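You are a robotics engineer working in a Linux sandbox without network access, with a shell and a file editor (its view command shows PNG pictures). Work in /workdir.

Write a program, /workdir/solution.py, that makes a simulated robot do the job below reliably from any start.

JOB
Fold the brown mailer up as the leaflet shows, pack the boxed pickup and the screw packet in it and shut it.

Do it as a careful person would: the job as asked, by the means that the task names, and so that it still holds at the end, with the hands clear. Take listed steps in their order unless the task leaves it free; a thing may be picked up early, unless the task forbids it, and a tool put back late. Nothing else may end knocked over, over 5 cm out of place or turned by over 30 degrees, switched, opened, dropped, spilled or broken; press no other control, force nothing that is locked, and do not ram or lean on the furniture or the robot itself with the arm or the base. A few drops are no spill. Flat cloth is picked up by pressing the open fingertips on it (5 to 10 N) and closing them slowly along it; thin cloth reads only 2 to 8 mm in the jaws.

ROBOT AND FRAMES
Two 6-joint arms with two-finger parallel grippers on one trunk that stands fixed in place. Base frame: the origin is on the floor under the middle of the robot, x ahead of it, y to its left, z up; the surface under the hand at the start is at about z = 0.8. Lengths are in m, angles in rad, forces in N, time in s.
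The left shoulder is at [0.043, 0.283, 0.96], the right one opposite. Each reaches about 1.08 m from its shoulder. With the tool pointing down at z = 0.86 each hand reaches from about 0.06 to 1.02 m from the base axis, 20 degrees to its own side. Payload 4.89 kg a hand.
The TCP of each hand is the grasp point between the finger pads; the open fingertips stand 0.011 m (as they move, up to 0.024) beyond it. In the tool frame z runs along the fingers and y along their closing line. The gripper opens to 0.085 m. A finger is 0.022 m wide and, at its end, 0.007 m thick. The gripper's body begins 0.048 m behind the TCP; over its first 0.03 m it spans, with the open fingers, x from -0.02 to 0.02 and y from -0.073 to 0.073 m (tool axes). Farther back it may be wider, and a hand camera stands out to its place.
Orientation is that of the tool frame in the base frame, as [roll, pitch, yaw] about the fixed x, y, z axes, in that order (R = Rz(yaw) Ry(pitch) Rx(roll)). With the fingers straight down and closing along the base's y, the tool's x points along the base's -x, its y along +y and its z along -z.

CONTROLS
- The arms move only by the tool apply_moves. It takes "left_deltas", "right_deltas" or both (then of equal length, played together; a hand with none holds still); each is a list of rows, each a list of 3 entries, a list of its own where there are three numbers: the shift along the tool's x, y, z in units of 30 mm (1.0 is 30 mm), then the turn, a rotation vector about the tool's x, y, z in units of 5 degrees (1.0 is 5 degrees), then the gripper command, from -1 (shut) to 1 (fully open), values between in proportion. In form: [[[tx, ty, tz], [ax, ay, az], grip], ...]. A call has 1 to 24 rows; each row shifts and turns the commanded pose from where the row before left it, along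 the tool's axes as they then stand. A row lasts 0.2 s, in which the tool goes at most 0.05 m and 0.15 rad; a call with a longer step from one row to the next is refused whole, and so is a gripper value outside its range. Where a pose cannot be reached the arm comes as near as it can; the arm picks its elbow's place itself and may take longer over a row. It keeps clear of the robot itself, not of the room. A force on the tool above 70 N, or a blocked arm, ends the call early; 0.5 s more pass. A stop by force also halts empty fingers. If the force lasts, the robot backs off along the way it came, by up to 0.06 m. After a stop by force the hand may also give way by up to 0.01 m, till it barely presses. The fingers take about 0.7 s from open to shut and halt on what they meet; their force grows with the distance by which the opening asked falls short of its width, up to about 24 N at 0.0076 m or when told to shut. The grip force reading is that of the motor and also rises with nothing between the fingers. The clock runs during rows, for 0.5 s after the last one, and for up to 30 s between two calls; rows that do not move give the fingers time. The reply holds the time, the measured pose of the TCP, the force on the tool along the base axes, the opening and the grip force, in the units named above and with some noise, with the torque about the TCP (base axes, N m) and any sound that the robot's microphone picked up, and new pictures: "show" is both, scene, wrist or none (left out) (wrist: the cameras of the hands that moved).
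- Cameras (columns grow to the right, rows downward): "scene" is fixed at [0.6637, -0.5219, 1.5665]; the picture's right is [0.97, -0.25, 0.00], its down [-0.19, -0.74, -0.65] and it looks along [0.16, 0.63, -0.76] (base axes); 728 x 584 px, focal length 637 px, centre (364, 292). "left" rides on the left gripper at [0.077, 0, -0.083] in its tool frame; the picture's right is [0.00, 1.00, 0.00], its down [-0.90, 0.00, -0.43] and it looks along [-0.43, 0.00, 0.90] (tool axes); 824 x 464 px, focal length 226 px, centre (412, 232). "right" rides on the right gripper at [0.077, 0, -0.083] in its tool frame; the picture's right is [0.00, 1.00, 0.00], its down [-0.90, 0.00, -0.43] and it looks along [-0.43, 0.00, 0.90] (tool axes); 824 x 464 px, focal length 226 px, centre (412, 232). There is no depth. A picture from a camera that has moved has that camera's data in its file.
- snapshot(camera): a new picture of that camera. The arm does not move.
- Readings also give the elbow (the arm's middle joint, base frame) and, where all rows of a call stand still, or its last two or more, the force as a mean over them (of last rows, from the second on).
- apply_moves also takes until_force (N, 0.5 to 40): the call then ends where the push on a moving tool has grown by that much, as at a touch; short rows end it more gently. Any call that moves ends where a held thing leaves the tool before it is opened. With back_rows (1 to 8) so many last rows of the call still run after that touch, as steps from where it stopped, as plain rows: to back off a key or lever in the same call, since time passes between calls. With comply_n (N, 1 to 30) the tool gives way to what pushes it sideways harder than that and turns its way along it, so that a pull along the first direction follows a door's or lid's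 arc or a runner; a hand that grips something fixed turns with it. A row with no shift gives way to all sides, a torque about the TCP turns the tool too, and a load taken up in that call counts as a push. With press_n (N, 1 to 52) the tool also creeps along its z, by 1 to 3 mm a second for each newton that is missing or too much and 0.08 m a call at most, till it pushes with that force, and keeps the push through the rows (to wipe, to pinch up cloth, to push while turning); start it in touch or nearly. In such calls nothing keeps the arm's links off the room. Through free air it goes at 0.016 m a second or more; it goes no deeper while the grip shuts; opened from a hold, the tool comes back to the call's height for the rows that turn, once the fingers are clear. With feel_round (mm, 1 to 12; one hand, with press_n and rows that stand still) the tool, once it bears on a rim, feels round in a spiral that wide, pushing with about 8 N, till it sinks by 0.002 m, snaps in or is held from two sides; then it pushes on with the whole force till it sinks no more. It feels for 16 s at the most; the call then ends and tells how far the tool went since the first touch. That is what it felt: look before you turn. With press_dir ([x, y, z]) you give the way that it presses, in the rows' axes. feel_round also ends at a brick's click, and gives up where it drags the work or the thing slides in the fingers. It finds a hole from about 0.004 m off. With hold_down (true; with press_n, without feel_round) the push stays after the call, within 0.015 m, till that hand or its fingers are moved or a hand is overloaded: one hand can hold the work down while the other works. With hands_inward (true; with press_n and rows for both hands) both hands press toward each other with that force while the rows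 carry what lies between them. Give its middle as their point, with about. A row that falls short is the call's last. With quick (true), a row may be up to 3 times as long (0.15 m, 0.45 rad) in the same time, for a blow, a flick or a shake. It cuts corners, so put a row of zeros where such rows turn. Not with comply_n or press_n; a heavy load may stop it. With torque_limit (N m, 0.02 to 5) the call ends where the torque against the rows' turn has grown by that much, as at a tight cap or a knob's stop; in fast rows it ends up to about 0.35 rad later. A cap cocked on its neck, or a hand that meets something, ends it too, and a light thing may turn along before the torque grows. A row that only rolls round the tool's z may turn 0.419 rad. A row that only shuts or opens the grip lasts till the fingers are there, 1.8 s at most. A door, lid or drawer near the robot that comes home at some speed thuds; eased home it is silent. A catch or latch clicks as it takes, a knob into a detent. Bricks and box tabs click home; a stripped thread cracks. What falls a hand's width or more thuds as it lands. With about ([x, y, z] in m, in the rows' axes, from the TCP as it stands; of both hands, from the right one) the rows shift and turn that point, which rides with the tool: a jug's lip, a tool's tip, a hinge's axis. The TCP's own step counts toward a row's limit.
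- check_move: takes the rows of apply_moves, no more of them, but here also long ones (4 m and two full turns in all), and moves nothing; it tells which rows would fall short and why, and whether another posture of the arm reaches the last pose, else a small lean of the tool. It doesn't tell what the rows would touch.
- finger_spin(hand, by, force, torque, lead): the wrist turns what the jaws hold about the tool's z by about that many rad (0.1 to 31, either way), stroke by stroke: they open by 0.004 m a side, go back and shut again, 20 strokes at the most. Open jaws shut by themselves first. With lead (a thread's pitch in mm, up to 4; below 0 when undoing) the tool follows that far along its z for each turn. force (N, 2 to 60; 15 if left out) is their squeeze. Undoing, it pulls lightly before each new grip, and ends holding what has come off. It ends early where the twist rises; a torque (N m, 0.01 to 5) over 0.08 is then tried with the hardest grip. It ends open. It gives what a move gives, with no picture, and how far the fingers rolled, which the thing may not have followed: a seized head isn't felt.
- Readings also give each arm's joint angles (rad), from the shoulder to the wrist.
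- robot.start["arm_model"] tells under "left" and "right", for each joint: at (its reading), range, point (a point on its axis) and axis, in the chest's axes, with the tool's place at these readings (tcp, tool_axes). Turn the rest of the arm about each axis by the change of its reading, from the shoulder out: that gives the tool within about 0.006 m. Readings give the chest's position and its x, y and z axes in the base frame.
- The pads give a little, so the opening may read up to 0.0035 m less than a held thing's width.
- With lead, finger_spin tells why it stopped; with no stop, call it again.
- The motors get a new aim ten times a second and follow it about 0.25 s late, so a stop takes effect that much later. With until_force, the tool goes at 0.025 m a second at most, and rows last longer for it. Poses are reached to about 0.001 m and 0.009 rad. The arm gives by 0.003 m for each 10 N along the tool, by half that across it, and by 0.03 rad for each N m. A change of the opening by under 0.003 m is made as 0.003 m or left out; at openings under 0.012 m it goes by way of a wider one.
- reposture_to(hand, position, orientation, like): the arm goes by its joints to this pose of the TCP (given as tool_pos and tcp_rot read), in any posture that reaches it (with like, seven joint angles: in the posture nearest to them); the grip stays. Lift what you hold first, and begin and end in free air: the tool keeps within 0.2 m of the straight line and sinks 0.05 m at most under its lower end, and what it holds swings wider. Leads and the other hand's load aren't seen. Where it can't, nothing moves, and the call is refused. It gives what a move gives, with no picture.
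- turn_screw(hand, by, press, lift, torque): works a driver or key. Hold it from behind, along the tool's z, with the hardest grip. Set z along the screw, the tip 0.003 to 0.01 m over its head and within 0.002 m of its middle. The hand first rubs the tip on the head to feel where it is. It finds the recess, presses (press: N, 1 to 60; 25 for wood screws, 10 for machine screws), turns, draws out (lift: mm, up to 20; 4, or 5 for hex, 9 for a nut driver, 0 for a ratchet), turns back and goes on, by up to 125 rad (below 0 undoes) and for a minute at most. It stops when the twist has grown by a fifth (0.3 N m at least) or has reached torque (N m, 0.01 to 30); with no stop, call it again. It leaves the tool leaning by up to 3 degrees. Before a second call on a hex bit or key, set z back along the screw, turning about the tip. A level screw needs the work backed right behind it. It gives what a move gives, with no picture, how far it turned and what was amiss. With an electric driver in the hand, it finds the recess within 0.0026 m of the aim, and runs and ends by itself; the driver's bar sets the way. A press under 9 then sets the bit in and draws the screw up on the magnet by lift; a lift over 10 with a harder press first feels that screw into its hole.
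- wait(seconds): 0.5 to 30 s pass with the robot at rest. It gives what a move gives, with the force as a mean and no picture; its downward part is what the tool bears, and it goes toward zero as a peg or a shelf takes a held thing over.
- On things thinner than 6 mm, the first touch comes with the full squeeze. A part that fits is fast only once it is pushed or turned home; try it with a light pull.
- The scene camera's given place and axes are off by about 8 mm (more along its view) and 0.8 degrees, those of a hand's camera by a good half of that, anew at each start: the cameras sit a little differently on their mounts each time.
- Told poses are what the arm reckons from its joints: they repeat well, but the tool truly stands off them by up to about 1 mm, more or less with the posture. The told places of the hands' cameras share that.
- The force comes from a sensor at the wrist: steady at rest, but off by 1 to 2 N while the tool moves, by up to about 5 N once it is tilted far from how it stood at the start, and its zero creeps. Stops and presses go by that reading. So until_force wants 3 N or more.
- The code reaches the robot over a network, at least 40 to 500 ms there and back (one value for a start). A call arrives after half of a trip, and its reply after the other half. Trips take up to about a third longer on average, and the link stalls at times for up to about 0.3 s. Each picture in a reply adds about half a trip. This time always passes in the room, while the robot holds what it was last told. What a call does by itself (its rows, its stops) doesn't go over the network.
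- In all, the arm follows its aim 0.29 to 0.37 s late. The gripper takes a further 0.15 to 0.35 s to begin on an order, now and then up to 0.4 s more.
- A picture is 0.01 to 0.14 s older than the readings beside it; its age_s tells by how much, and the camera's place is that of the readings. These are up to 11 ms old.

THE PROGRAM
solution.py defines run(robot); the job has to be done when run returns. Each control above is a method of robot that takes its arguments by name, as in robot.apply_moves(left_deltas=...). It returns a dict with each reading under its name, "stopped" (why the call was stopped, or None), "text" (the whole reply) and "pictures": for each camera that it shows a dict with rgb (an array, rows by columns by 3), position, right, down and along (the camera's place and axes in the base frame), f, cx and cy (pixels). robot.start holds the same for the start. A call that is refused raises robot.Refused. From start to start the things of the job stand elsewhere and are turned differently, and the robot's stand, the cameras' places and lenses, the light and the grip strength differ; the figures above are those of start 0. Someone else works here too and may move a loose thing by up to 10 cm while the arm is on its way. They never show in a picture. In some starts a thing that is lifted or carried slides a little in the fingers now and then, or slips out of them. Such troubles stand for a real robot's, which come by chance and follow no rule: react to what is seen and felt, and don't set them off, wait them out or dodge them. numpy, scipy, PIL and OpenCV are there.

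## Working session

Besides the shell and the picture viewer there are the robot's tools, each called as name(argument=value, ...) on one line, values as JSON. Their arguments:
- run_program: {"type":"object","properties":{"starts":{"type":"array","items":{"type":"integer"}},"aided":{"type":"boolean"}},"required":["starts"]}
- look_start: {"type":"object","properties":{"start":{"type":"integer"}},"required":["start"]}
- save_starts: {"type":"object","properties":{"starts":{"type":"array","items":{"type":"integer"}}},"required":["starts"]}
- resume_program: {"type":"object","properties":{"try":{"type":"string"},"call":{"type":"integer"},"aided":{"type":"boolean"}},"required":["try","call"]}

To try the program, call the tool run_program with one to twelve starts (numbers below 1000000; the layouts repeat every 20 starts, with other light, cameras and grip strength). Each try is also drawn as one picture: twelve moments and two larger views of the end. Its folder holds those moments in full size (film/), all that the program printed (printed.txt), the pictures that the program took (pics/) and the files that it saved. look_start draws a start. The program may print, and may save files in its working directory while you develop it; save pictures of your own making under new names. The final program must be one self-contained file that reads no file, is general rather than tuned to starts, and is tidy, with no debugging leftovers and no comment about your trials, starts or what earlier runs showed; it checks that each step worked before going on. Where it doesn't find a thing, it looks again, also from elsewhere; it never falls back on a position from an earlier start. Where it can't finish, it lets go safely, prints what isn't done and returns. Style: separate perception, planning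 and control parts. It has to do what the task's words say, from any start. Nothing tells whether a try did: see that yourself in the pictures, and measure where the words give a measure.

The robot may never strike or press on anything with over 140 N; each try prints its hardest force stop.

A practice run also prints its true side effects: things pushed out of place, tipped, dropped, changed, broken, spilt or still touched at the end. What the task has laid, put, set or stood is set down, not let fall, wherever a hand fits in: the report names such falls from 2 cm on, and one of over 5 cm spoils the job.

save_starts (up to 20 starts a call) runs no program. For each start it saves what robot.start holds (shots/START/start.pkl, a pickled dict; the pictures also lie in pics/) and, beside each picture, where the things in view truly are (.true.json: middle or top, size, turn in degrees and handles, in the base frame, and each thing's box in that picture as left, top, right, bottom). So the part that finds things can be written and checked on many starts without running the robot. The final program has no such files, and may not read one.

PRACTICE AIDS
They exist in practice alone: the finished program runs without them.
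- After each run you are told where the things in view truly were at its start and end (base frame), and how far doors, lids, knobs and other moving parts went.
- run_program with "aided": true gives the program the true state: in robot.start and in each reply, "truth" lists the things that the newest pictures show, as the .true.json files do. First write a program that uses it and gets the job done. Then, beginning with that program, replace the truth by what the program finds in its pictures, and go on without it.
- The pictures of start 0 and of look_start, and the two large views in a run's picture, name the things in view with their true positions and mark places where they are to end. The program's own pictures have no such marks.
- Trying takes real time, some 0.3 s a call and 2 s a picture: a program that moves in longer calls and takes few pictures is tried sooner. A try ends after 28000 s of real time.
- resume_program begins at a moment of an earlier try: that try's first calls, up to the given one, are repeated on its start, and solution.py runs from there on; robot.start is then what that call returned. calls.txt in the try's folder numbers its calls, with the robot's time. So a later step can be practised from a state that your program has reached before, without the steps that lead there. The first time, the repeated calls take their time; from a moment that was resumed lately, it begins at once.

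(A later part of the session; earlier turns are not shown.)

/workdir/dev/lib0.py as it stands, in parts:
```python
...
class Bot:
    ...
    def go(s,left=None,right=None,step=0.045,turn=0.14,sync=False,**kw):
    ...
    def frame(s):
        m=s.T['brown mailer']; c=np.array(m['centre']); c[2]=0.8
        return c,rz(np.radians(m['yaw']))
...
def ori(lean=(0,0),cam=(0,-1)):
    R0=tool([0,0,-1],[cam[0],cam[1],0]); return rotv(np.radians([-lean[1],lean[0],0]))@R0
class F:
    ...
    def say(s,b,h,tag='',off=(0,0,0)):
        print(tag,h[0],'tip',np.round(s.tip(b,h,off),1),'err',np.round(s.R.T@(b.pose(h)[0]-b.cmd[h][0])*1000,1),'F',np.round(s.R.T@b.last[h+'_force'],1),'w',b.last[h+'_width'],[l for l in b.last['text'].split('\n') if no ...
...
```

```bash
cd /workdir
cat > dev/replica.py <<'E'
"""A rough stand-in of the job, built from measurements, for designing motions offline."""
import mujoco, numpy as np, cv2, pickle
from scipy.spatial.transform import Rotation as Rot
from scipy.spatial import ConvexHull
def rect(x0,x1,y0,y1): return [(x0,y0),(x1,y0),(x1,y1),(x0,y1)]
P={'base':(None,(0,0),None,rect(-88,88,-46.5,46.5),0),
 'front wall':('base',(0,-46.5),(-1,0),rect(-85,85,-105.5,-46.5),170),
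 'back wall':('base',(0,46.5),(1,0),rect(-85,85,46.5,105.5),170),
 'lid':('back wall',(0,105.5),(1,0),rect(-77,77,105.5,195),154),
 'tuck flap':('lid',(0,195),(1,0),[(-72.5,195),(72.5,195),(72,228),(67,241),(55,247),(-55,247),(-67,241),(-72,228)],145)}
for s,n in((-1,'left'),(1,'right')):
    m=lambda L,t=1:[(s*x,t*y) for x,y in L]; ax=(0,-s)
    ear=[(85,49.5),(123,49.5),(127,54),(127,87),(103,102),(85,103.5)]
    P[n+' front ear']=('front wall',(s*85,0),ax,m(ear,-1),54); P[n+' back ear']=('back wall',(s*85,0),ax,m(ear),54)
    P[n+' outer wall']=('base',(s*88,0),ax,m(rect(88,147.2,-47.5,47.5)),93)
    P[n+' wall top']=(n+' outer wall',(s*147.2,0),ax,m(rect(147.2,154,-44,44)),88)
    P[n+' inner wall']=(n+' wall top',(s*154,0),ax,m([(154,-44),(211.5,-41),(211.5,41),(154,44)]),88)
    P[n+' lid wing']=('lid',(s*77,0),ax,m([(77,107.5),(89,110),(102,118),(115,130),(127,146),(127,171),(77,189.5)]),82)
MX=[0,8,18,27,41,56,69,83,99,113,128,140,146,180]; RS=[0,1,5,11,18,26,33,40,49,58,67,76,80,103]
def prism(poly,h,axis='z'):
    h=np.broadcast_to(h,len(poly))
    return [((a,b,s*k) if axis=='z' else (s*k,a,b)) for (a,b),k in zip(poly,h) for s in(-1,1)]
def disc(c,r,hx): return [(s*hx,c[0]+r*np.cos(t),c[1]+r*np.sin(t)) for t in np.arange(8)*np.pi/4 for s in(-1,1)]
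def cyl(r,z0,z1): return [(r*np.cos(t),r*np.sin(t),z) for t in np.arange(12)*np.pi/6 for z in(z0,z1)]
def box(c,h,R=np.eye(3)): return [tuple(np.array(c)+R@(np.array(h)*[a,b,d])) for a in(-1,1) for b in(-1,1) for d in(-1,1)]
def build(mu=0.4,mup=0.6):
    meshes={}
    def G(name,v,extra=''):
        meshes[name]=np.array(v,float)/1000; return f'<geom name="{name}" type="mesh" mesh="{name}" {extra}/>'
    def panel(n):
        par,pv,ax,poly,w=P[n]
        j='<freejoint/>' if par is None else f'<joint name="{n}" pos="{pv[0]/1e3} {pv[1]/1e3} 0" axis="{ax[0]} {ax[1]} 0" stiffness="1" damping="{w*2e-5}" armature="2e-5" frictionloss="{w*6e-5}"/>'
        return f'<body name="{n}">{j}'+G(n,prism(poly,1.5),'density="175" contype="1" conaffinity="7"')+''.join(panel(c) for c in P if P[c][0]==n)+'</body>'
    eq=act=ten=hands=''
    for h,ct in(('L',2),('R',4)):
        e=f'contype="{ct}" conaffinity="{7-ct}" density="900"'; fs=''; lim='solimplimit="0.95 0.99 0.001" solreflimit="0.005 1" axis="1 0 0"'
        for k,q in(('+','1 0 0 0'),('-','0 0 0 1')):
            n=h+k
            fs+=f'''<body quat="{q}" gravcomp="1"><body pos="0 .0306 .0549" gravcomp="1"><joint name="{n}d" range="0 .82" armature=".005" damping=".1" {lim}/>{G(n+'driver',disc((0,0),8,6)+disc((31.5,-4.1),6,6)+disc((25,12),4,6),e)}
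            <body name="{n}c" pos="0 .0315 -.0041" gravcomp="1"><joint range="-1.57 0" armature=".001" {lim}/>{G(n+'coupler',disc((0,0),5.5,13.5)+disc((6.1,47.6),5.5,13.5),e)}</body></body>
            <body pos="0 .0132 .0609" gravcomp="1"><joint range="-.297 .85" armature=".001" stiffness=".05" springref="2.62" damping=".00125" axis="1 0 0"/>{G(n+'link',disc((0,0),6,19.5)+disc((37,44),6,15),e)}
            <body name="{n}f" pos="0 .055 .0375" gravcomp="1"><joint range="-.87 .87" armature=".001" pos="0 -.018 .0065" {lim}/>{G(n+'follower',disc((0,0),5.5,7)+disc((-18,6.5),5.5,7)+box((-15.5,0,0)[1:2]+(-15.5,28),(7,3,16)),e)}
            {G(n+'pad',box((0,-21.7,32.27),(11,3.8,18.75)),e+f' friction="{mup}" priority="1"')}<site name="{n}" pos="0 -.0255 .04"/></body></body></body>'''
            eq+=f'<connect anchor="0 0 0" body1="{n}f" body2="{n}c" solimp=".95 .99 .001" solref=".005 1"/>'
        eq+=f'<joint joint1="{h}+d" joint2="{h}-d" solimp=".95 .99 .001" solref=".005 1"/>'
        ten+=f'<fixed name="{h}"><joint joint="{h}+d" coef=".5"/><joint joint="{h}-d" coef=".5"/></fixed>'
        act+=f'<position tendon="{h}" kp="100" kv="6" forcerange="-2.8 2.8"/>'
        Rc=Rot.from_rotvec([0,-.445,0]).as_matrix()
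        body=G(h+'palm',cyl(37.5,-8,48)+box((0,0,60),(22,40,8))+box((0,0,85),(14,22,5.5)),e)+G(h+'block',box((-50,0,28),(14,18,22)),e)+G(h+'cam',box((83,0,42),(14,14,15),Rc),e)+G(h+'stalk',box((55,0,30),(20,5,5),Rc),e)+G(h+'wrist',cyl(42,-160,-8),e)
        hands+=f'''<body name="{h}" gravcomp="1"><joint type="slide" axis="1 0 0" damping="250"/><joint type="slide" axis="0 1 0" damping="250"/><joint type="slide" axis="0 0 1" damping="250"/><joint type="ball" damping="2"/>
        <inertial pos="0 0 0" mass="3" diaginertia=".02 .02 .02"/><body name="{h}b" pos="0 0 -.1384" gravcomp="1"><inertial pos="0 0 0" mass=".01" diaginertia="1e-5 1e-5 1e-5"/>{body}{fs}</body></body>'''
    things=''.join(f'<body name="{n}"><freejoint/>'+G(n,box((0,0,0),s),'density="900" contype="1" conaffinity="7"')+'</body>' for n,s in(('boxed pickup',(46,18,9)),('screw packet',(30,20,8))))
    world='<body name="bench" mocap="true">'+G('bench',box((0,390,-20),(600,390,20)),'contype="1" conaffinity="7"')+'</body>'+panel('base')+hands+things
    asset=''.join(f'<mesh name="{n}" vertex="{" ".join("%.5f"%x for x in v.ravel())}"/>' for n,v in meshes.items())
    return mujoco.MjModel.from_xml_string(f'''<mujoco><compiler angle="radian"/><option timestep=".001" integrator="implicitfast" cone="elliptic" impratio="10"><flag multiccd="enable"/></option>
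    <default><geom friction="{mu}" solref=".003 1" solimp=".97 .995 .001"/></default><asset>{asset}</asset><worldbody>{world}</worldbody><equality>{eq}</equality><tendon>{ten}</tendon><actuator>{act}</actuator></mujoco>''')
HS={'left':'L','right':'R'}
class Robot:
    class Refused(Exception): pass
    def __init__(s,mailer=(.4,0,-90),edge=(.33,0,-90),items=((.8,.2,10),(.8,-.25,-80)),stiff=1.,**k):
        s.m=m=build(**k); s.d=d=mujoco.MjData(m); s.stiff=stiff
        q=lambda a:[np.cos(np.radians(a)/2),0,0,np.sin(np.radians(a)/2)]
        d.mocap_pos[0]=[edge[0],edge[1],.8]; d.mocap_quat[0]=q(edge[2])
        for n,p,z in(('base',mailer,.8015),('boxed pickup',items[0],.809),('screw packet',items[1],.808)):
            a=m.jnt_qposadr[m.body(n).jntadr[0]]; d.qpos[a:a+7]=[p[0],p[1],z]+q(p[2])
        s.hn=[n for n in P if n!='base']; s.j=np.array([m.joint(n).id for n in s.hn]); s.qa=m.jnt_qposadr[s.j]; s.wd=np.array([P[n][4] for n in s.hn])/1e3
        s.S=dict(mx=np.zeros(len(s.j))+8,rest=np.zeros(len(s.j)),cmd={},w={},lock={}); s.log=[]; s.seen={}; s.frames=[]
        for h,y in(('left',.3),('right',-.3)):
            a=m.jnt_qposadr[m.body(HS[h]).jntadr[0]]; d.qpos[a:a+7]=[.5,y,1.07,0,0,1,0]; s.S['cmd'][h]=(np.array([.5,y,1.07]),np.diag([-1.,1,-1])); s.S['w'][h]=.085
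        mujoco.mj_forward(m,d); s.run(s.S['cmd'],s.S['cmd'],.1); s.start=s.reply()
    def save(s,f,extra=None): pickle.dump((s.d.qpos.copy(),s.d.qvel.copy(),s.d.ctrl.copy(),s.d.time,s.S,extra),open(f,'wb'))
    def load(s,f):
        s.d.qpos[:],s.d.qvel[:],s.d.ctrl[:],s.d.time,s.S,extra=pickle.load(open(f,'rb')); s.crease(); mujoco.mj_forward(s.m,s.d); s.start=s.reply(); return extra
    def crease(s):
        S=s.S; q=np.degrees(s.d.qpos[s.qa]); S['mx']=mx=np.maximum(S['mx'],abs(q)); e=mx-np.interp(mx,MX,RS)
        S['rest']=np.clip(S['rest'],q-e,q+e); k=s.stiff*s.wd*np.interp(mx,[8,18,50,100,180],[1.1,1.7,1.6,1.3,1.2])/np.radians(e); r=S['rest'].copy()
        for sg,n in((-1,'left'),(1,'right')):
            i=s.hn.index(n+' outer wall')
            if n not in S['lock'] and q[i+1]+q[i+2]>160:
                b=s.d.body(n+' inner wall'); B=s.d.body('base'); t=B.xmat.reshape(3,3).T@(b.xpos+b.xmat.reshape(3,3)@[sg*.2125,0,0]-B.xpos)
                if sg*t[0]>.0795 and t[2]<.003: S['lock'][n]=1; print('   *click*',n,q[i:i+3].round())
            if n in S['lock']: k[i:i+3]=4; r[i:i+3]=90
        s.m.jnt_stiffness[s.j]=k; s.m.qpos_spring[s.qa]=np.radians(r)
    def force(s,h):
        mujoco.mj_rnePostConstraint(s.m,s.d); return s.d.cfrc_ext[s.m.body_rootid==s.m.body(HS[h]).id][:,3:].sum(0)
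    def run(s,A,B,T,until=None):
        m,d=s.m,s.d; n=max(1,int(round(T/.005))); H=[]
        for k,h in enumerate(HS):
            b=m.body(HS[h]); qa=np.zeros(4); qb=np.zeros(4); mujoco.mju_mat2Quat(qa,A[h][1].ravel()); mujoco.mju_mat2Quat(qb,B[h][1].ravel()); v=np.zeros(3); mujoco.mju_subQuat(v,qb,qa)
            w=s.S['w'][h]; tg=np.arcsin(.037/.0575)-np.arcsin((w/2-.0057)/.0575)+(0.03 if w<1e-4 else 0)
            H.append((k,h,m.jnt_qposadr[b.jntadr[0]],b.dofadr[0],qa,v,tg,6700*np.eye(3)-3400*np.outer(B[h][1][:,2],B[h][1][:,2])))
        e=np.zeros(3); f6=np.zeros(6)
        for i in range(1,n+1):
            for k,h,a,da,qa,v,tg,K in H:
                q=qa.copy(); mujoco.mju_quatIntegrate(q,v,i/n); mujoco.mju_subQuat(e,q,d.qpos[a+3:a+7])
                d.qfrc_applied[da:da+3]=K@(A[h][0]+(B[h][0]-A[h][0])*(i/n)-d.qpos[a:a+3]); d.qfrc_applied[da+3:da+6]=33*e
                d.ctrl[k]+=min(.006,max(-.006,tg-d.ctrl[k]))
            if i%4==1: s.crease()
            mujoco.mj_step(m,d,5)
            if i%10==0:
                acc={}
                for c in range(d.ncon):
                    g=d.contact.geom[c]
                    if m.geom_contype[g[0]]>1 or m.geom_contype[g[1]]>1:
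                        mujoco.mj_contactForce(m,d,c,f6); key=tuple(sorted(m.geom(x).name for x in g)); acc[key]=acc.get(key,0)+f6[0]
                for key,v in acc.items(): s.seen[key]=max(s.seen.get(key,0),v)
                if until and until(): return i/n
        return None
    def contacts(s):
        t='; '.join(f"{a}~{b} {v:.0f}" for (a,b),v in sorted(s.seen.items()) if v>.3); s.seen={}; return t
    def reply(s,stopped=None):
        d=s.d; r={'stopped':stopped,'text':'','time_s':d.time,'pictures':{}}
        for h,H in HS.items():
            r[h+'_tool_pos']=d.body(H).xpos.copy(); r[h+'_tcp_rot']=Rot.from_matrix(d.body(H).xmat.reshape(3,3)).as_euler('xyz'); r[h+'_force']=s.force(h)
            r[h+'_width']=float((d.site(H+'+').xpos-d.site(H+'-').xpos)@d.body(H).xmat.reshape(3,3)[:,1])
        T=[]
        for n in('base','boxed pickup','screw packet'):
            R=d.body(n).xmat.reshape(3,3); T.append(dict(name='brown mailer' if n=='base' else n,centre=list(map(float,d.body(n).xpos.round(4))),yaw=float(np.degrees(np.arctan2(R[1,0],R[0,0])).round(1)),tilt=int(np.degrees(np.arccos(min(1,R[2,2]))))))
        r['truth']=T+[dict(name='brown mailer '+n,now=np.degrees(d.qpos[a])) for n,a in zip(s.hn,s.qa)]
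        return r
    def snapshot(s,camera): return s.reply()
    def wait(s,seconds): s.run(s.S['cmd'],s.S['cmd'],min(seconds,1)); return s.reply()
    def apply_moves(s,left_deltas=None,right_deltas=None,until_force=None,show=None):
        D={h:r for h,r in(('left',left_deltas),('right',right_deltas)) if r}; F0={h:s.force(h) for h in D}; stopped=None
        for i in range(len(next(iter(D.values())))):
            A=dict(s.S['cmd']); B=dict(A); T=.2
            for h,rows in D.items():
                t,a,g=rows[i]; t=np.array(t)*.03; a=np.radians(np.array(a)*5); assert np.linalg.norm(t)<=.05 and np.linalg.norm(a)<=.15
                B[h]=(A[h][0]+A[h][1]@t,A[h][1]@Rot.from_rotvec(a).as_matrix()); s.S['w'][h]=(g+1)*.0425
                if until_force: T=max(T,np.linalg.norm(t)/.025)
            u=s.run(A,B,T,lambda:any(np.linalg.norm(s.force(h)-(F0[h] if until_force else 0))>(until_force or 70) for h in D))
            if u: B={h:(A[h][0]+(B[h][0]-A[h][0])*u,B[h][1]) for h in B}; stopped=f"stopped in row {i+1}: "+("the force on the tool changed by as much as was asked; the commanded pose now lies on the row's line" if until_force else 'the force on the tool passed its limit')
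            if u: B.update({h:(s.d.body(HS[h]).xpos.copy(),B[h][1]) for h in D})
            s.S['cmd']=B; s.log.append((B,dict(s.S['w']))); s.frames.append((s.d.time,s.d.qpos.copy()))
            if u: break
        s.run(B,B,.3); return s.reply(stopped)
    def draw(s,qpos=None,az=0,el=25,size=(480,400),scale=1150,label=''):
        m=s.m; d=mujoco.MjData(m); d.qpos[:]=s.d.qpos if qpos is None else qpos; d.mocap_pos[:]=s.d.mocap_pos; d.mocap_quat[:]=s.d.mocap_quat; mujoco.mj_kinematics(m,d)
        a,e=np.radians([az,el]); fw=np.array([np.cos(a)*np.cos(e),np.sin(a)*np.cos(e),-np.sin(e)]); rt=np.array([np.sin(a),-np.cos(a),0]); V=np.array([rt,np.cross(fw,rt),fw])
        c=d.body('base').xpos+[.03,0,.07]; W,Hh=size; im=np.full((Hh,W,3),255,'u1'); zb=np.full((Hh,W),9e9); X,Y=np.meshgrid(np.arange(W),np.arange(Hh))
        for g in range(m.ngeom):
            k=m.geom_dataid[g]; v=m.mesh_vert[m.mesh_vertadr[k]:][:m.mesh_vertnum[k]]@d.geom_xmat[g].reshape(3,3).T+d.geom_xpos[g]; v=(v-c)@V.T*scale+[W/2,Hh/2,0]; n=m.geom(g).name
            col=(215,225,230) if n=='bench' else (200,200,200) if 'pad' in n else (200,110,90) if n[0]=='L' else (90,170,90) if n[0]=='R' else (60,90,230) if 'ear' in n else (60,210,240) if 'wing' in n or 'tuck' in n or 'inner' in n else (200,90,200) if n[0] in 'bs' and 'pa' in n or 'pick' in n else (100,160,215)
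            hull=ConvexHull(v)
            for f,q in zip(hull.simplices,hull.equations):
                if q[2]>-1e-3: continue
                x0,y0=np.maximum(v[f,:2].min(0).astype(int),0); x1,y1=np.minimum(v[f,:2].max(0).astype(int)+2,size)
                if x1<=x0 or y1<=y0: continue
                mk=np.zeros((y1-y0,x1-x0),'u1'); cv2.fillConvexPoly(mk,((v[f,:2]-[x0,y0])*16).astype('i4'),1,8,4); sl=np.s_[y0:y1,x0:x1]
                z=np.clip(-(q[0]*X[sl]+q[1]*Y[sl]+q[3])/q[2],v[f,2].min(),v[f,2].max()); ok=(mk>0)&(z<zb[sl]); zb[sl][ok]=z[ok]; im[sl][ok]=np.array(col)*(.62+.38*(q[:3]@[-.45,-.7,-.55]))
        cv2.putText(im,label,(4,14),0,.5,(0,0,0),1); return im
    def film(s,f,n=12,cols=4,t0=0,t1=1e9,**k):
        F=[x for x in s.frames if t0<=x[0]<=t1]; I=[s.draw(F[int(i)][1],label='%.1f'%F[int(i)][0],**k) for i in np.linspace(0,len(F)-1,n)]
        cv2.imwrite(f,np.vstack([np.hstack(I[i:i+cols]) for i in range(0,n,cols)]))
E
python3 - <<'E'
import sys,time; sys.path.insert(0,'dev')
from replica import *
exec(open('dev/lib0.py').read())
r=Robot(); b=Bot(r); f=F(*b.frame()); t=time.time()
b.go(left=f((-40,0,-2),ori((-30,0),(-1,0)),0,(11,0,0)),right=f((150,0,20),ori(),60)); f.say(b,'left'); f.say(b,'right'); print(r.contacts(),r.d.time,time.time()-t)
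cv2.imwrite('view/s.jpg',np.hstack([r.draw(),r.draw(az=60)]))
E
```

```text
 l tip [-32.8   0.1   8.3] err [-2.3  0.1  4.8] F [-6.   0.4 16.9] w -0.004795832611305509 ['']
 r tip [150.    0.   19.8] err [-0. -0.  0.] F [0. 0. 0.] w 0.059115106842620245 ['']
L+pad~base 11; L-pad~base 9 2.7999999999998026 0.31775856018066406
```

View /workdir/view/s.jpg

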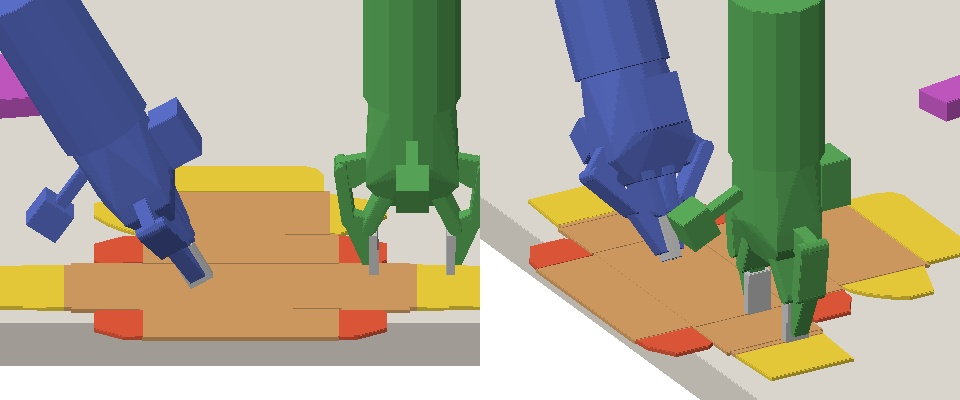

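```bash
cd /workdir; python3 - <<'E'
s=open('dev/replica.py').read()
s=s.replace("<equality>{eq}",'<contact><pair geom1="L+pad" geom2="L-pad" solref=".003 1"/><pair geom1="R+pad" geom2="R-pad" solref=".003 1"/></contact><equality>{eq}')
open('dev/replica.py','w').write(s)
E
mkdir -p src; cat > src/10_geometry.py <<'E'
import re
from collections import namedtuple

import cv2
import numpy as np
from scipy.spatial.transform import Rotation

# ---------------------------------------------------------------------------
# Geometry
# ---------------------------------------------------------------------------

RIGHT, LEFT = 1, -1
HAND = {RIGHT: "right", LEFT: "left"}
X, Y, Z = np.eye(3)

CARD = 3.0
PAD_HALF_WIDTH = 11.0
PAD_THICKNESS = 7.5
FULLY_OPEN = 85.0

Pose = namedtuple("Pose", "position axes opening")


def turn(axis, degrees):
    return Rotation.from_rotvec(np.asarray(axis, float) * np.radians(degrees)).as_matrix()


def tip_reach(opening):
    """How far the fingertips stand beyond the TCP; they swing on a link as they close."""
    return np.sqrt(57.5 ** 2 - (opening / 2 - 5.7) ** 2) - 33.0


def attitude(outward=0.0, backward=0.0, camera=-90.0):
    """Tool axes: fingers down, camera toward a heading, then leant to +x and to +y."""
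    upright = turn(Z, camera) @ np.diag([1.0, -1.0, -1.0])
    return turn(X, -backward) @ turn(Y, outward) @ upright


class Frame:
    """A level frame on the bench. Seen from the left side, its x is mirrored."""

    def __init__(self, origin, yaw, side=RIGHT):
        self.origin, self.yaw, self.side = np.array(origin, float), float(yaw), side
        self.axes = turn(Z, yaw) @ np.diag([side, 1.0, 1.0])

    def seen_from(self, side):
        return Frame(self.origin, self.yaw, side)

    def moved(self, x=0.0, y=0.0, yaw=0.0):
        return Frame(self.to_base((x, y, 0)), self.yaw + yaw, self.side)

    def to_base(self, points):
        return self.origin + np.asarray(points, float) @ self.axes.T

    def from_base(self, points):
        return (np.asarray(points, float) - self.origin) @ self.axes

    def pose(self, point, axes, opening=0.0, at=(0, 0, 0)):
        """The pose that brings `at` (tool axes, from between the fingertips) to the point."""
        tcp = np.asarray(point, float) - axes @ (np.asarray(at, float) + Z * tip_reach(opening))
        return Pose(self.to_base(tcp), self.axes @ axes @ np.diag([1.0, self.side, 1.0]), opening)

E
cat > src/40_arms.py <<'E'

# ---------------------------------------------------------------------------
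# Control
# ---------------------------------------------------------------------------

Pace = namedtuple("Pace", "mm degrees")
FAST, STEADY, SLOW, CREEP = Pace(36, 8), Pace(14, 5), Pace(6, 4), Pace(2.5, 2)
ROWS_PER_CALL = 24


class Trouble(Exception):
    """A step did not go as planned."""


class Arms:
    """Turns lists of poses into rows and keeps track of what each hand was last told."""

    def __init__(self, robot):
        self.robot = robot
        self.reading = robot.start
        self.told = {side: self.measured(side) for side in HAND}
        self.heard = []

    def measured(self, side):
        name = HAND[side]
        return Pose(1000 * np.array(self.reading[name + "_tool_pos"], float),
                    Rotation.from_euler("xyz", self.reading[name + "_tcp_rot"]).as_matrix(),
                    float(np.clip(1000 * self.reading[name + "_width"], 0, FULLY_OPEN)))

    def fingertips(self, side):
        pose = self.measured(side)
        return pose.position + pose.axes[:, 2] * tip_reach(pose.opening)

    def force(self, side):
        return np.array(self.reading[HAND[side] + "_force"], float)

    def move(self, side, path, pace=FAST, feel=None):
        return self.move_both({side: path}, pace, feel)

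    def move_both(self, paths, pace=FAST, feel=None):
        """Follow the paths. With `feel` (N), stop at such a touch and return True."""
        steps = self._subdivide({s: p if isinstance(p, list) else [p] for s, p in paths.items()}, pace)
        count = len(next(iter(steps.values()))) - 1
        options = {"until_force": feel} if feel else {}
        for first in range(0, count, ROWS_PER_CALL):
            part = {side: poses[first:first + ROWS_PER_CALL + 1] for side, poses in steps.items()}
            rows = {HAND[side] + "_deltas": [self._row(a, b) for a, b in zip(poses, poses[1:])]
                    for side, poses in part.items()}
            self.reading = self.robot.apply_moves(**rows, **options)
            self.heard += [line for line in self.reading["text"].splitlines() if "click" in line]
            stop = self.reading["stopped"]
            if stop:
                touched = bool(feel) and "as much as was asked" in stop
                self._note_stop(part, stop, touched)
                if touched:
                    return True
                raise Trouble(stop)
            self.told.update({side: poses[-1] for side, poses in part.items()})
        return False

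    def grip(self, side, opening):
        self.move(side, [self.told[side]._replace(opening=opening)] * 3)

    def shift(self, side, by, pace=FAST, feel=None):
        pose = self.told[side]
        return self.move(side, pose._replace(position=pose.position + by), pace, feel)

    def back_out(self, side, distance, pace=STEADY):
        self.shift(side, -distance * self.told[side].axes[:, 2], pace)

    def _subdivide(self, paths, pace):
        steps = {side: [self.told[side]] for side in paths}
        for index in range(max(map(len, paths.values()))):
            legs = {}
            for side, path in paths.items():
                a, b = steps[side][-1], path[min(index, len(path) - 1)]
                legs[side] = a, b, Rotation.from_matrix(a.axes.T @ b.axes).as_rotvec(degrees=True)
            count = int(np.ceil(max(max(np.linalg.norm(b.position - a.position) / pace.mm,
                                        np.linalg.norm(spin) / pace.degrees, 1)
                                    for a, b, spin in legs.values())))
            for side, (a, b, spin) in legs.items():
                steps[side] += [Pose(a.position + (b.position - a.position) * share,
                                     a.axes @ turn(spin, share), b.opening)
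                                for share in np.arange(1, count + 1) / count]
        return steps

    @staticmethod
    def _row(a, b):
        shift = a.axes.T @ (b.position - a.position) / 30
        spin = Rotation.from_matrix(a.axes.T @ b.axes).as_rotvec(degrees=True) / 5
        return [shift.tolist(), spin.tolist(), float(np.clip(2 * b.opening / FULLY_OPEN - 1, -1, 1))]

    def _note_stop(self, part, stop, touched):
        row = re.search(r"row (\d+)", stop)
        for side, poses in part.items():
            index = min(int(row.group(1)), len(poses) - 1) if row else len(poses) - 1
            a, b, now = poses[index - 1], poses[index], self.measured(side)
            line = b.position - a.position
            if touched and line @ line > 1e-6 and np.allclose(a.axes, b.axes):
                along = (now.position - a.position) @ line / (line @ line)
                self.told[side] = b._replace(position=a.position + line * along)
            else:
                self.told[side] = now._replace(opening=b.opening)

E
cat > dev/ops.py <<'E'

class Crease:
    """A hinge line: a point on it, the way its panel lies when flat and the way it folds."""
    def __init__(self, point, flat, folded):
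        self.point, self.flat, self.folded = (np.array(v, float) for v in (point, flat, folded))
    def direction(self, angle):
        return self.flat * np.cos(np.radians(angle)) + self.folded * np.sin(np.radians(angle))
    def behind(self, angle, radius, axes):
        """Where shut fingertips stand when they touch the panel's outer face."""
        inward = self.direction(angle + 90)
        reach = PAD_HALF_WIDTH * abs(axes[:, 0] @ inward) + PAD_THICKNESS * abs(axes[:, 1] @ inward)
        return self.point + radius * self.direction(angle) - inward * (CARD / 2 + reach)

def between(keys, step=6.0):
    keys = np.array(keys, float)
    out=[keys[0]]
    for a,b in zip(keys,keys[1:]):
        n=max(1,int(np.ceil(abs(b[0]-a[0])/step))); out+=[a+(b-a)*i/n for i in range(1,n+1)]
    return out

def sweep(frame, crease, keys):
    """keys: angle, radius, outward, backward, camera"""
    return [frame.pose(crease.behind(a, r, attitude(*lean)), attitude(*lean)) for a, r, *lean in between(keys)]

def raised(pose, by): return pose._replace(position=pose.position + Z * by)
def drawn_back(pose, by): return pose._replace(position=pose.position - pose.axes[:, 2] * by)

class Job:
    def __init__(s, robot):
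        s.robot=robot; s.a=Arms(robot); s.T={}; s.real=not hasattr(robot,'contacts')
    def look(s,tag='',cams=('left','right')):
        if s.real or 1:
            new={}
            for c in cams:
                new.update({t['name']:t for t in s.robot.snapshot(camera=c)['truth']})
            s.T.update(new); m=s.T['brown mailer']
            s.box=Frame([m['centre'][0]*1000,m['centre'][1]*1000,800],m['yaw'])
            sh=lambda n:''.join(w[0] for w in n.split()[2:])
            print(tag,'t=%.0f'%s.a.reading['time_s'],(np.round(np.array(m['centre'])*1000).astype(int).tolist(),round(m['yaw']),m['tilt']) if 'brown mailer' in new else '',' '.join(f"{sh(n)}={t['now']:.0f}" for n,t in sorted(new.items()) if 'now' in t and abs(t['now'])>1.5 and n.startswith('brown')),
                  *[HAND[h][0].upper()+str(np.round(s.box.axes.T@s.a.force(h)).astype(int))+'w%.0f'%s.a.measured(h).opening for h in (LEFT,RIGHT)])
            if not s.real:
                c=s.robot.contacts()
                if c: print('      ',c)
    def say(s,tag,cams=('left','right')):
        b=s.box; s.look('  '+tag,cams); s.box=b
    def ang(s,n): return s.T['brown mailer '+n]['now']
    def park(s,*sides):
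        s.a.move_both({h:[raised(s.a.told[h],max(0,1040-s.a.told[h].position[2])),s.box.seen_from(h).pose((190,-10,230),attitude(15,0,-45),s.a.told[h].opening)] for h in sides})
    def hold(s,side,x,y,lean=28,push=11,opening=0):
        f=s.box.seen_from(side); p=f.pose((x,y,CARD),attitude(lean,0,0),opening,at=(11,0,0))
        s.a.move(side,[raised(p,130),raised(p,80)]); s.a.move(side,raised(p,5),STEADY); s.a.move(side,raised(p,-push),CREEP)
    def unhold(s,side,by=100): s.a.shift(side,Z*by,STEADY)
    def pinch_pose(s,f,x,angle,opening,lift=0,roll=0):
        c=Crease((x,-46.5,1.5),-Y,Z); R=turn(Y,roll)
        return f.pose(R@(c.point+c.direction(angle)*30)+Z*lift,R@attitude(22,angle-90,0),opening)
    def pinch_front(s,side,x=35):
        f=s.box.seen_from(side); a=s.ang('front wall'); p=s.pinch_pose(f,x,a,30)
        s.a.move(side,[drawn_back(p,120),drawn_back(p,50)]); s.a.move(side,drawn_back(p,1),STEADY); s.a.grip(side,0)
    def unpinch(s,side,by=90):
        s.a.grip(side,25); s.a.back_out(side,by)

    def front(s):
        a=s.a; f=s.box; c=Crease((40,-46.5,1.5),-Y,Z)
        s.hold(LEFT,15,-5)
        O=attitude(10,-25,-90)
        hook=[f.pose(c.point+c.direction(t)*r,O,at=(-11,0,-16)) for t,r in between([(0,72),(1,59),(50,58)])]
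        a.move(RIGHT,[raised(hook[0],120),raised(hook[0],35)]); assert not a.move(RIGHT,hook[0],SLOW,feel=6)
        a.move(RIGHT,hook[1:]+sweep(f,c,[(60,45,10,-25,-90),(95,48,10,-25,-90)]),SLOW); s.say('up')
        a.move(RIGHT,sweep(f,c,[(80,48,10,-25,-90),(30,54,10,-25,-90)]),STEADY)
        s.unhold(LEFT,25); p=f.seen_from(LEFT).pose((15,30,CARD),attitude(28,10,0),at=(11,0,0)); a.move(LEFT,raised(p,12),STEADY); a.move(LEFT,raised(p,-10),CREEP)
        path=sweep(f,c,[(30,54,10,-25,-90),(60,48,10,-25,-90),(110,46,15,-20,-90),(149,41,15,-10,-90)])
        a.move(RIGHT,path,SLOW); s.say('over')
        a.move(RIGHT,path[::-1][:-4],STEADY); s.unhold(LEFT); s.park(LEFT,RIGHT)
    def back1(s):
        a=s.a; s.pinch_front(LEFT); fw=s.ang('front wall'); s.say('pinched')
        s.box=s.box.moved(y=30); f=s.box; g=f.seen_from(LEFT)
        a.move(LEFT,s.pinch_pose(g,35,fw,0,2),SLOW)
        a.move(LEFT,s.pinch_pose(g,35,fw-24,0,8),SLOW); s.say('tilted')
        c=Crease((52,46.5,1.5),Y,Z); O=attitude(50,0,0)
        under=f.pose((52,218,12),O)
        a.move(RIGHT,[f.pose((130,230,150),O),f.pose((110,222,40),O)]); a.move(RIGHT,[f.pose((100,220,12),O),under],STEADY); s.say('under')
        path=sweep(f,c,[(14,172,50,0,0),(98,172,50,10,0)])
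        a.move_both({LEFT:s.pinch_pose(g,35,fw-10,0,-2),RIGHT:path[0]},SLOW); s.say('down')
        a.move(RIGHT,path,Pace(10,5)); s.say('up')
        a.move(RIGHT,path[::-1][:-4],STEADY); s.say('rest')
        a.move(LEFT,s.pinch_pose(g,35,fw,0,0),SLOW); s.unpinch(LEFT); a.shift(RIGHT,f.axes@[70,0,0]); s.park(LEFT,RIGHT)
    def back2(s):
        a=s.a; f=s.box; g=f.seen_from(LEFT); a0=s.ang('back wall')
        s.hold(LEFT,165,0,25,11,60)
        c=Crease((20,46.5,1.5),Y,Z)
        path=sweep(f,c,[(a0-10,215,10,40,0),(a0-8,182,10,40,0),(75,180,10,40,0),(100,110,10,35,0),(122,48,10,35,0),(149,44,10,40,0)])
        a.move(RIGHT,[raised(path[0],130),path[0]]); a.move(RIGHT,path,Pace(10,5)); s.say('over')
        top=c.point+c.direction(146)*59; top[0]=50; lid=Crease(top,-Y,Z)
        s.unhold(LEFT,60)
        p2=sweep(g,lid,[(18,115,55,0,0),(84,115,55,-10,0)])
        a.move(LEFT,[p2[0]._replace(position=p2[0].position+g.axes@[110,0,0])]); a.move(LEFT,p2[0],STEADY); s.say('under')
        a.move(LEFT,p2,Pace(10,5)); s.say('bent'); a.move(LEFT,p2[::-1][:-3],STEADY); a.shift(LEFT,g.axes@[130,0,0])
        a.move(RIGHT,sweep(f,c,[(149,44,10,40,0),(120,48,10,50,0),(100,80,10,60,0),(80,140,10,60,0),(50,190,10,50,0),(45,220,10,40,0)]),STEADY); s.say('rest'); s.park(LEFT,RIGHT)
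    def ears(s,side):
        a=s.a; f=s.box.seen_from(side); s.hold(-side,20,-4)
        for end,name in((-1,'front wall'),(1,'back wall')):
            wall=Crease((85,end*46.5,1.5),end*Y,Z); w=s.ang(name)
            c=Crease(wall.point+wall.direction(w)*17,X,-end*Y)
            path=sweep(f,c,[(-18,36,45,0,-90),(45,30,40,0,-90),(90,27,30,0,-90),(130,29,18,0,-90),(165,31,15,0,-90)])
            a.move(side,[raised(drawn_back(path[0],70),60),drawn_back(path[0],70)]); a.move(side,path[0],STEADY); a.move(side,path,SLOW); s.say('ear')
            a.move(side,path[::-1][:-12],STEADY); a.back_out(side,80); s.say('free')
        s.unhold(-side); s.park(LEFT,RIGHT)
    def earsR(s): s.ears(RIGHT)
    def earsL(s): s.ears(LEFT)
E
cat > dev/sim.py <<'E'
import sys,time,os; sys.path.insert(0,'dev')
from replica import Robot
for f in ('src/10_geometry.py','src/40_arms.py','dev/ops.py'): exec(open(f).read())
os.makedirs('st',exist_ok=True)
r=Robot(stiff=float(os.environ.get('STIFF',1))); prev=sys.argv[1]
told=r.load(f'st/{prev}.pkl') if prev!='-' else None
j=Job(r)
if told: j.a.told={h:Pose(*p) for h,p in told.items()}
else: j.a.told={h:Pose(r.S['cmd'][HAND[h]][0]*1000,r.S['cmd'][HAND[h]][1],85) for h in HAND}
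j.look('start')
for op in sys.argv[2:]:
    try: getattr(j,op)()
    except Exception as e:
        import traceback; print(traceback.format_exc()[-500:]); j.look('failed'); break
    j.look(op.upper()); r.save(f'st/{op}.pkl',{h:tuple(p) for h,p in j.a.told.items()})
if 'FILM' in os.environ: r.film('view/s.jpg',**eval('dict(%s)'%os.environ['FILM']))
E
python3 dev/sim.py - front back1 back2 earsR earsL
```

```text
start t=0 ([400, 0, 802], -90, 0)  L[0 0 0]w85 R[0 0 0]w85
  up t=16 ([403, 1, 802], -88, 0) fw=87 L[ 1 15 41]w0 R[  0 -13  -4]w0
       L+pad~L-pad 29; L+pad~base 28; L-coupler~front wall 13; L-pad~base 21; R+pad~R-pad 26; R+pad~front wall 7; R-pad~front wall 16
  over t=26 ([403, 0, 802], -87, 0) fw=139 lfe=-6 rfe=-6 L[ 1  1 42]w0 R[-1 -4 19]w0
       L+pad~L-pad 32; L+pad~base 47; L-pad~base 30; R+pad~R-pad 29; R+pad~front wall 4; R-pad~front wall 17
FRONT t=35 ([403, -1, 802], -87, 0) fw=75 L[0 0 0]w0 R[0 0 0]w0
       L+pad~L-pad 30; L+pad~base 46; R+pad~R-pad 29; R+pad~front wall 1; R-pad~front wall 17
  pinched t=39 ([403, -1, 802], -87, 0) fw=75 L[0 0 0]w3 R[0 0 0]w0
       L+pad~L-pad 6; L+pad~front wall 27; L-pad~front wall 27; R+pad~R-pad 25
  tilted t=42 ([433, 0, 815], -87, 8) fw=61 L[ 0 -1 -1]w3 R[0 0 0]w0
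       L+pad~front wall 26; L-pad~front wall 27; R+pad~R-pad 25
  under t=47 ([433, 2, 814], -86, 8) fw=61 L[ 0 -1 -1]w3 R[0 0 0]w0
       L+pad~front wall 26; L-pad~front wall 27; R+pad~R-pad 26
  down t=48 ([434, 1, 812], -86, 12) fw=77 L[0 3 9]w3 R[1 0 0]w0
       L+pad~front wall 33; L-pad~front wall 28; R+follower~lid 5; R+pad~R-pad 27; R+pad~tuck flap 2
  up t=54 ([403, -1, 845], -88, 69) bw=13 fw=133 lfe=-2 l=6 rfe=-2 rlw=6 L[0 0 3]w3 R[1 2 1]w0
       L+pad~front wall 35; L-pad~front wall 35; R+coupler~right lid wing 10; R+follower~lid 6; R+follower~tuck flap 1; R+pad~R-pad 28; R+pad~tuck flap 1
  rest t=59 ([428, 1, 822], -87, 26) bw=5 fw=91 L[-1  1  0]w3 R[ 1  0 -1]w0
       L+pad~front wall 31; L-pad~front wall 34; R+coupler~right lid wing 4; R+follower~lid 2; R+follower~tuck flap 2; R+pad~R-pad 26
BACK1 t=65 ([435, 20, 803], -87, 2) bw=2 fw=75 L[0 0 0]w23 R[0 0 0]w0
       L+pad~front wall 26; L-pad~front wall 27; R+follower~lid 3; R+follower~tuck flap 1; R+pad~R-pad 26
Traceback (most recent call last):
  File "/workdir/dev/sim.py", line 12, in <module>
    try: getattr(j,op)()
         ~~~~~~~~~~~~~^^
  File "<string>", line 92, in back2
  File "<string>", line 38, in move
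  File "<string>", line 57, in move_both
Trouble: stopped in row 15: the force on the tool passed its limit

failed t=74 ([435, 20, 802], -88, 0) bw=2 fw=75 L[0 0 5]w58 R[ 0 -3  4]w0
       L+pad~left inner wall 11; L-pad~left inner wall 11; R+pad~R-pad 67; R-pad~bench 103
```

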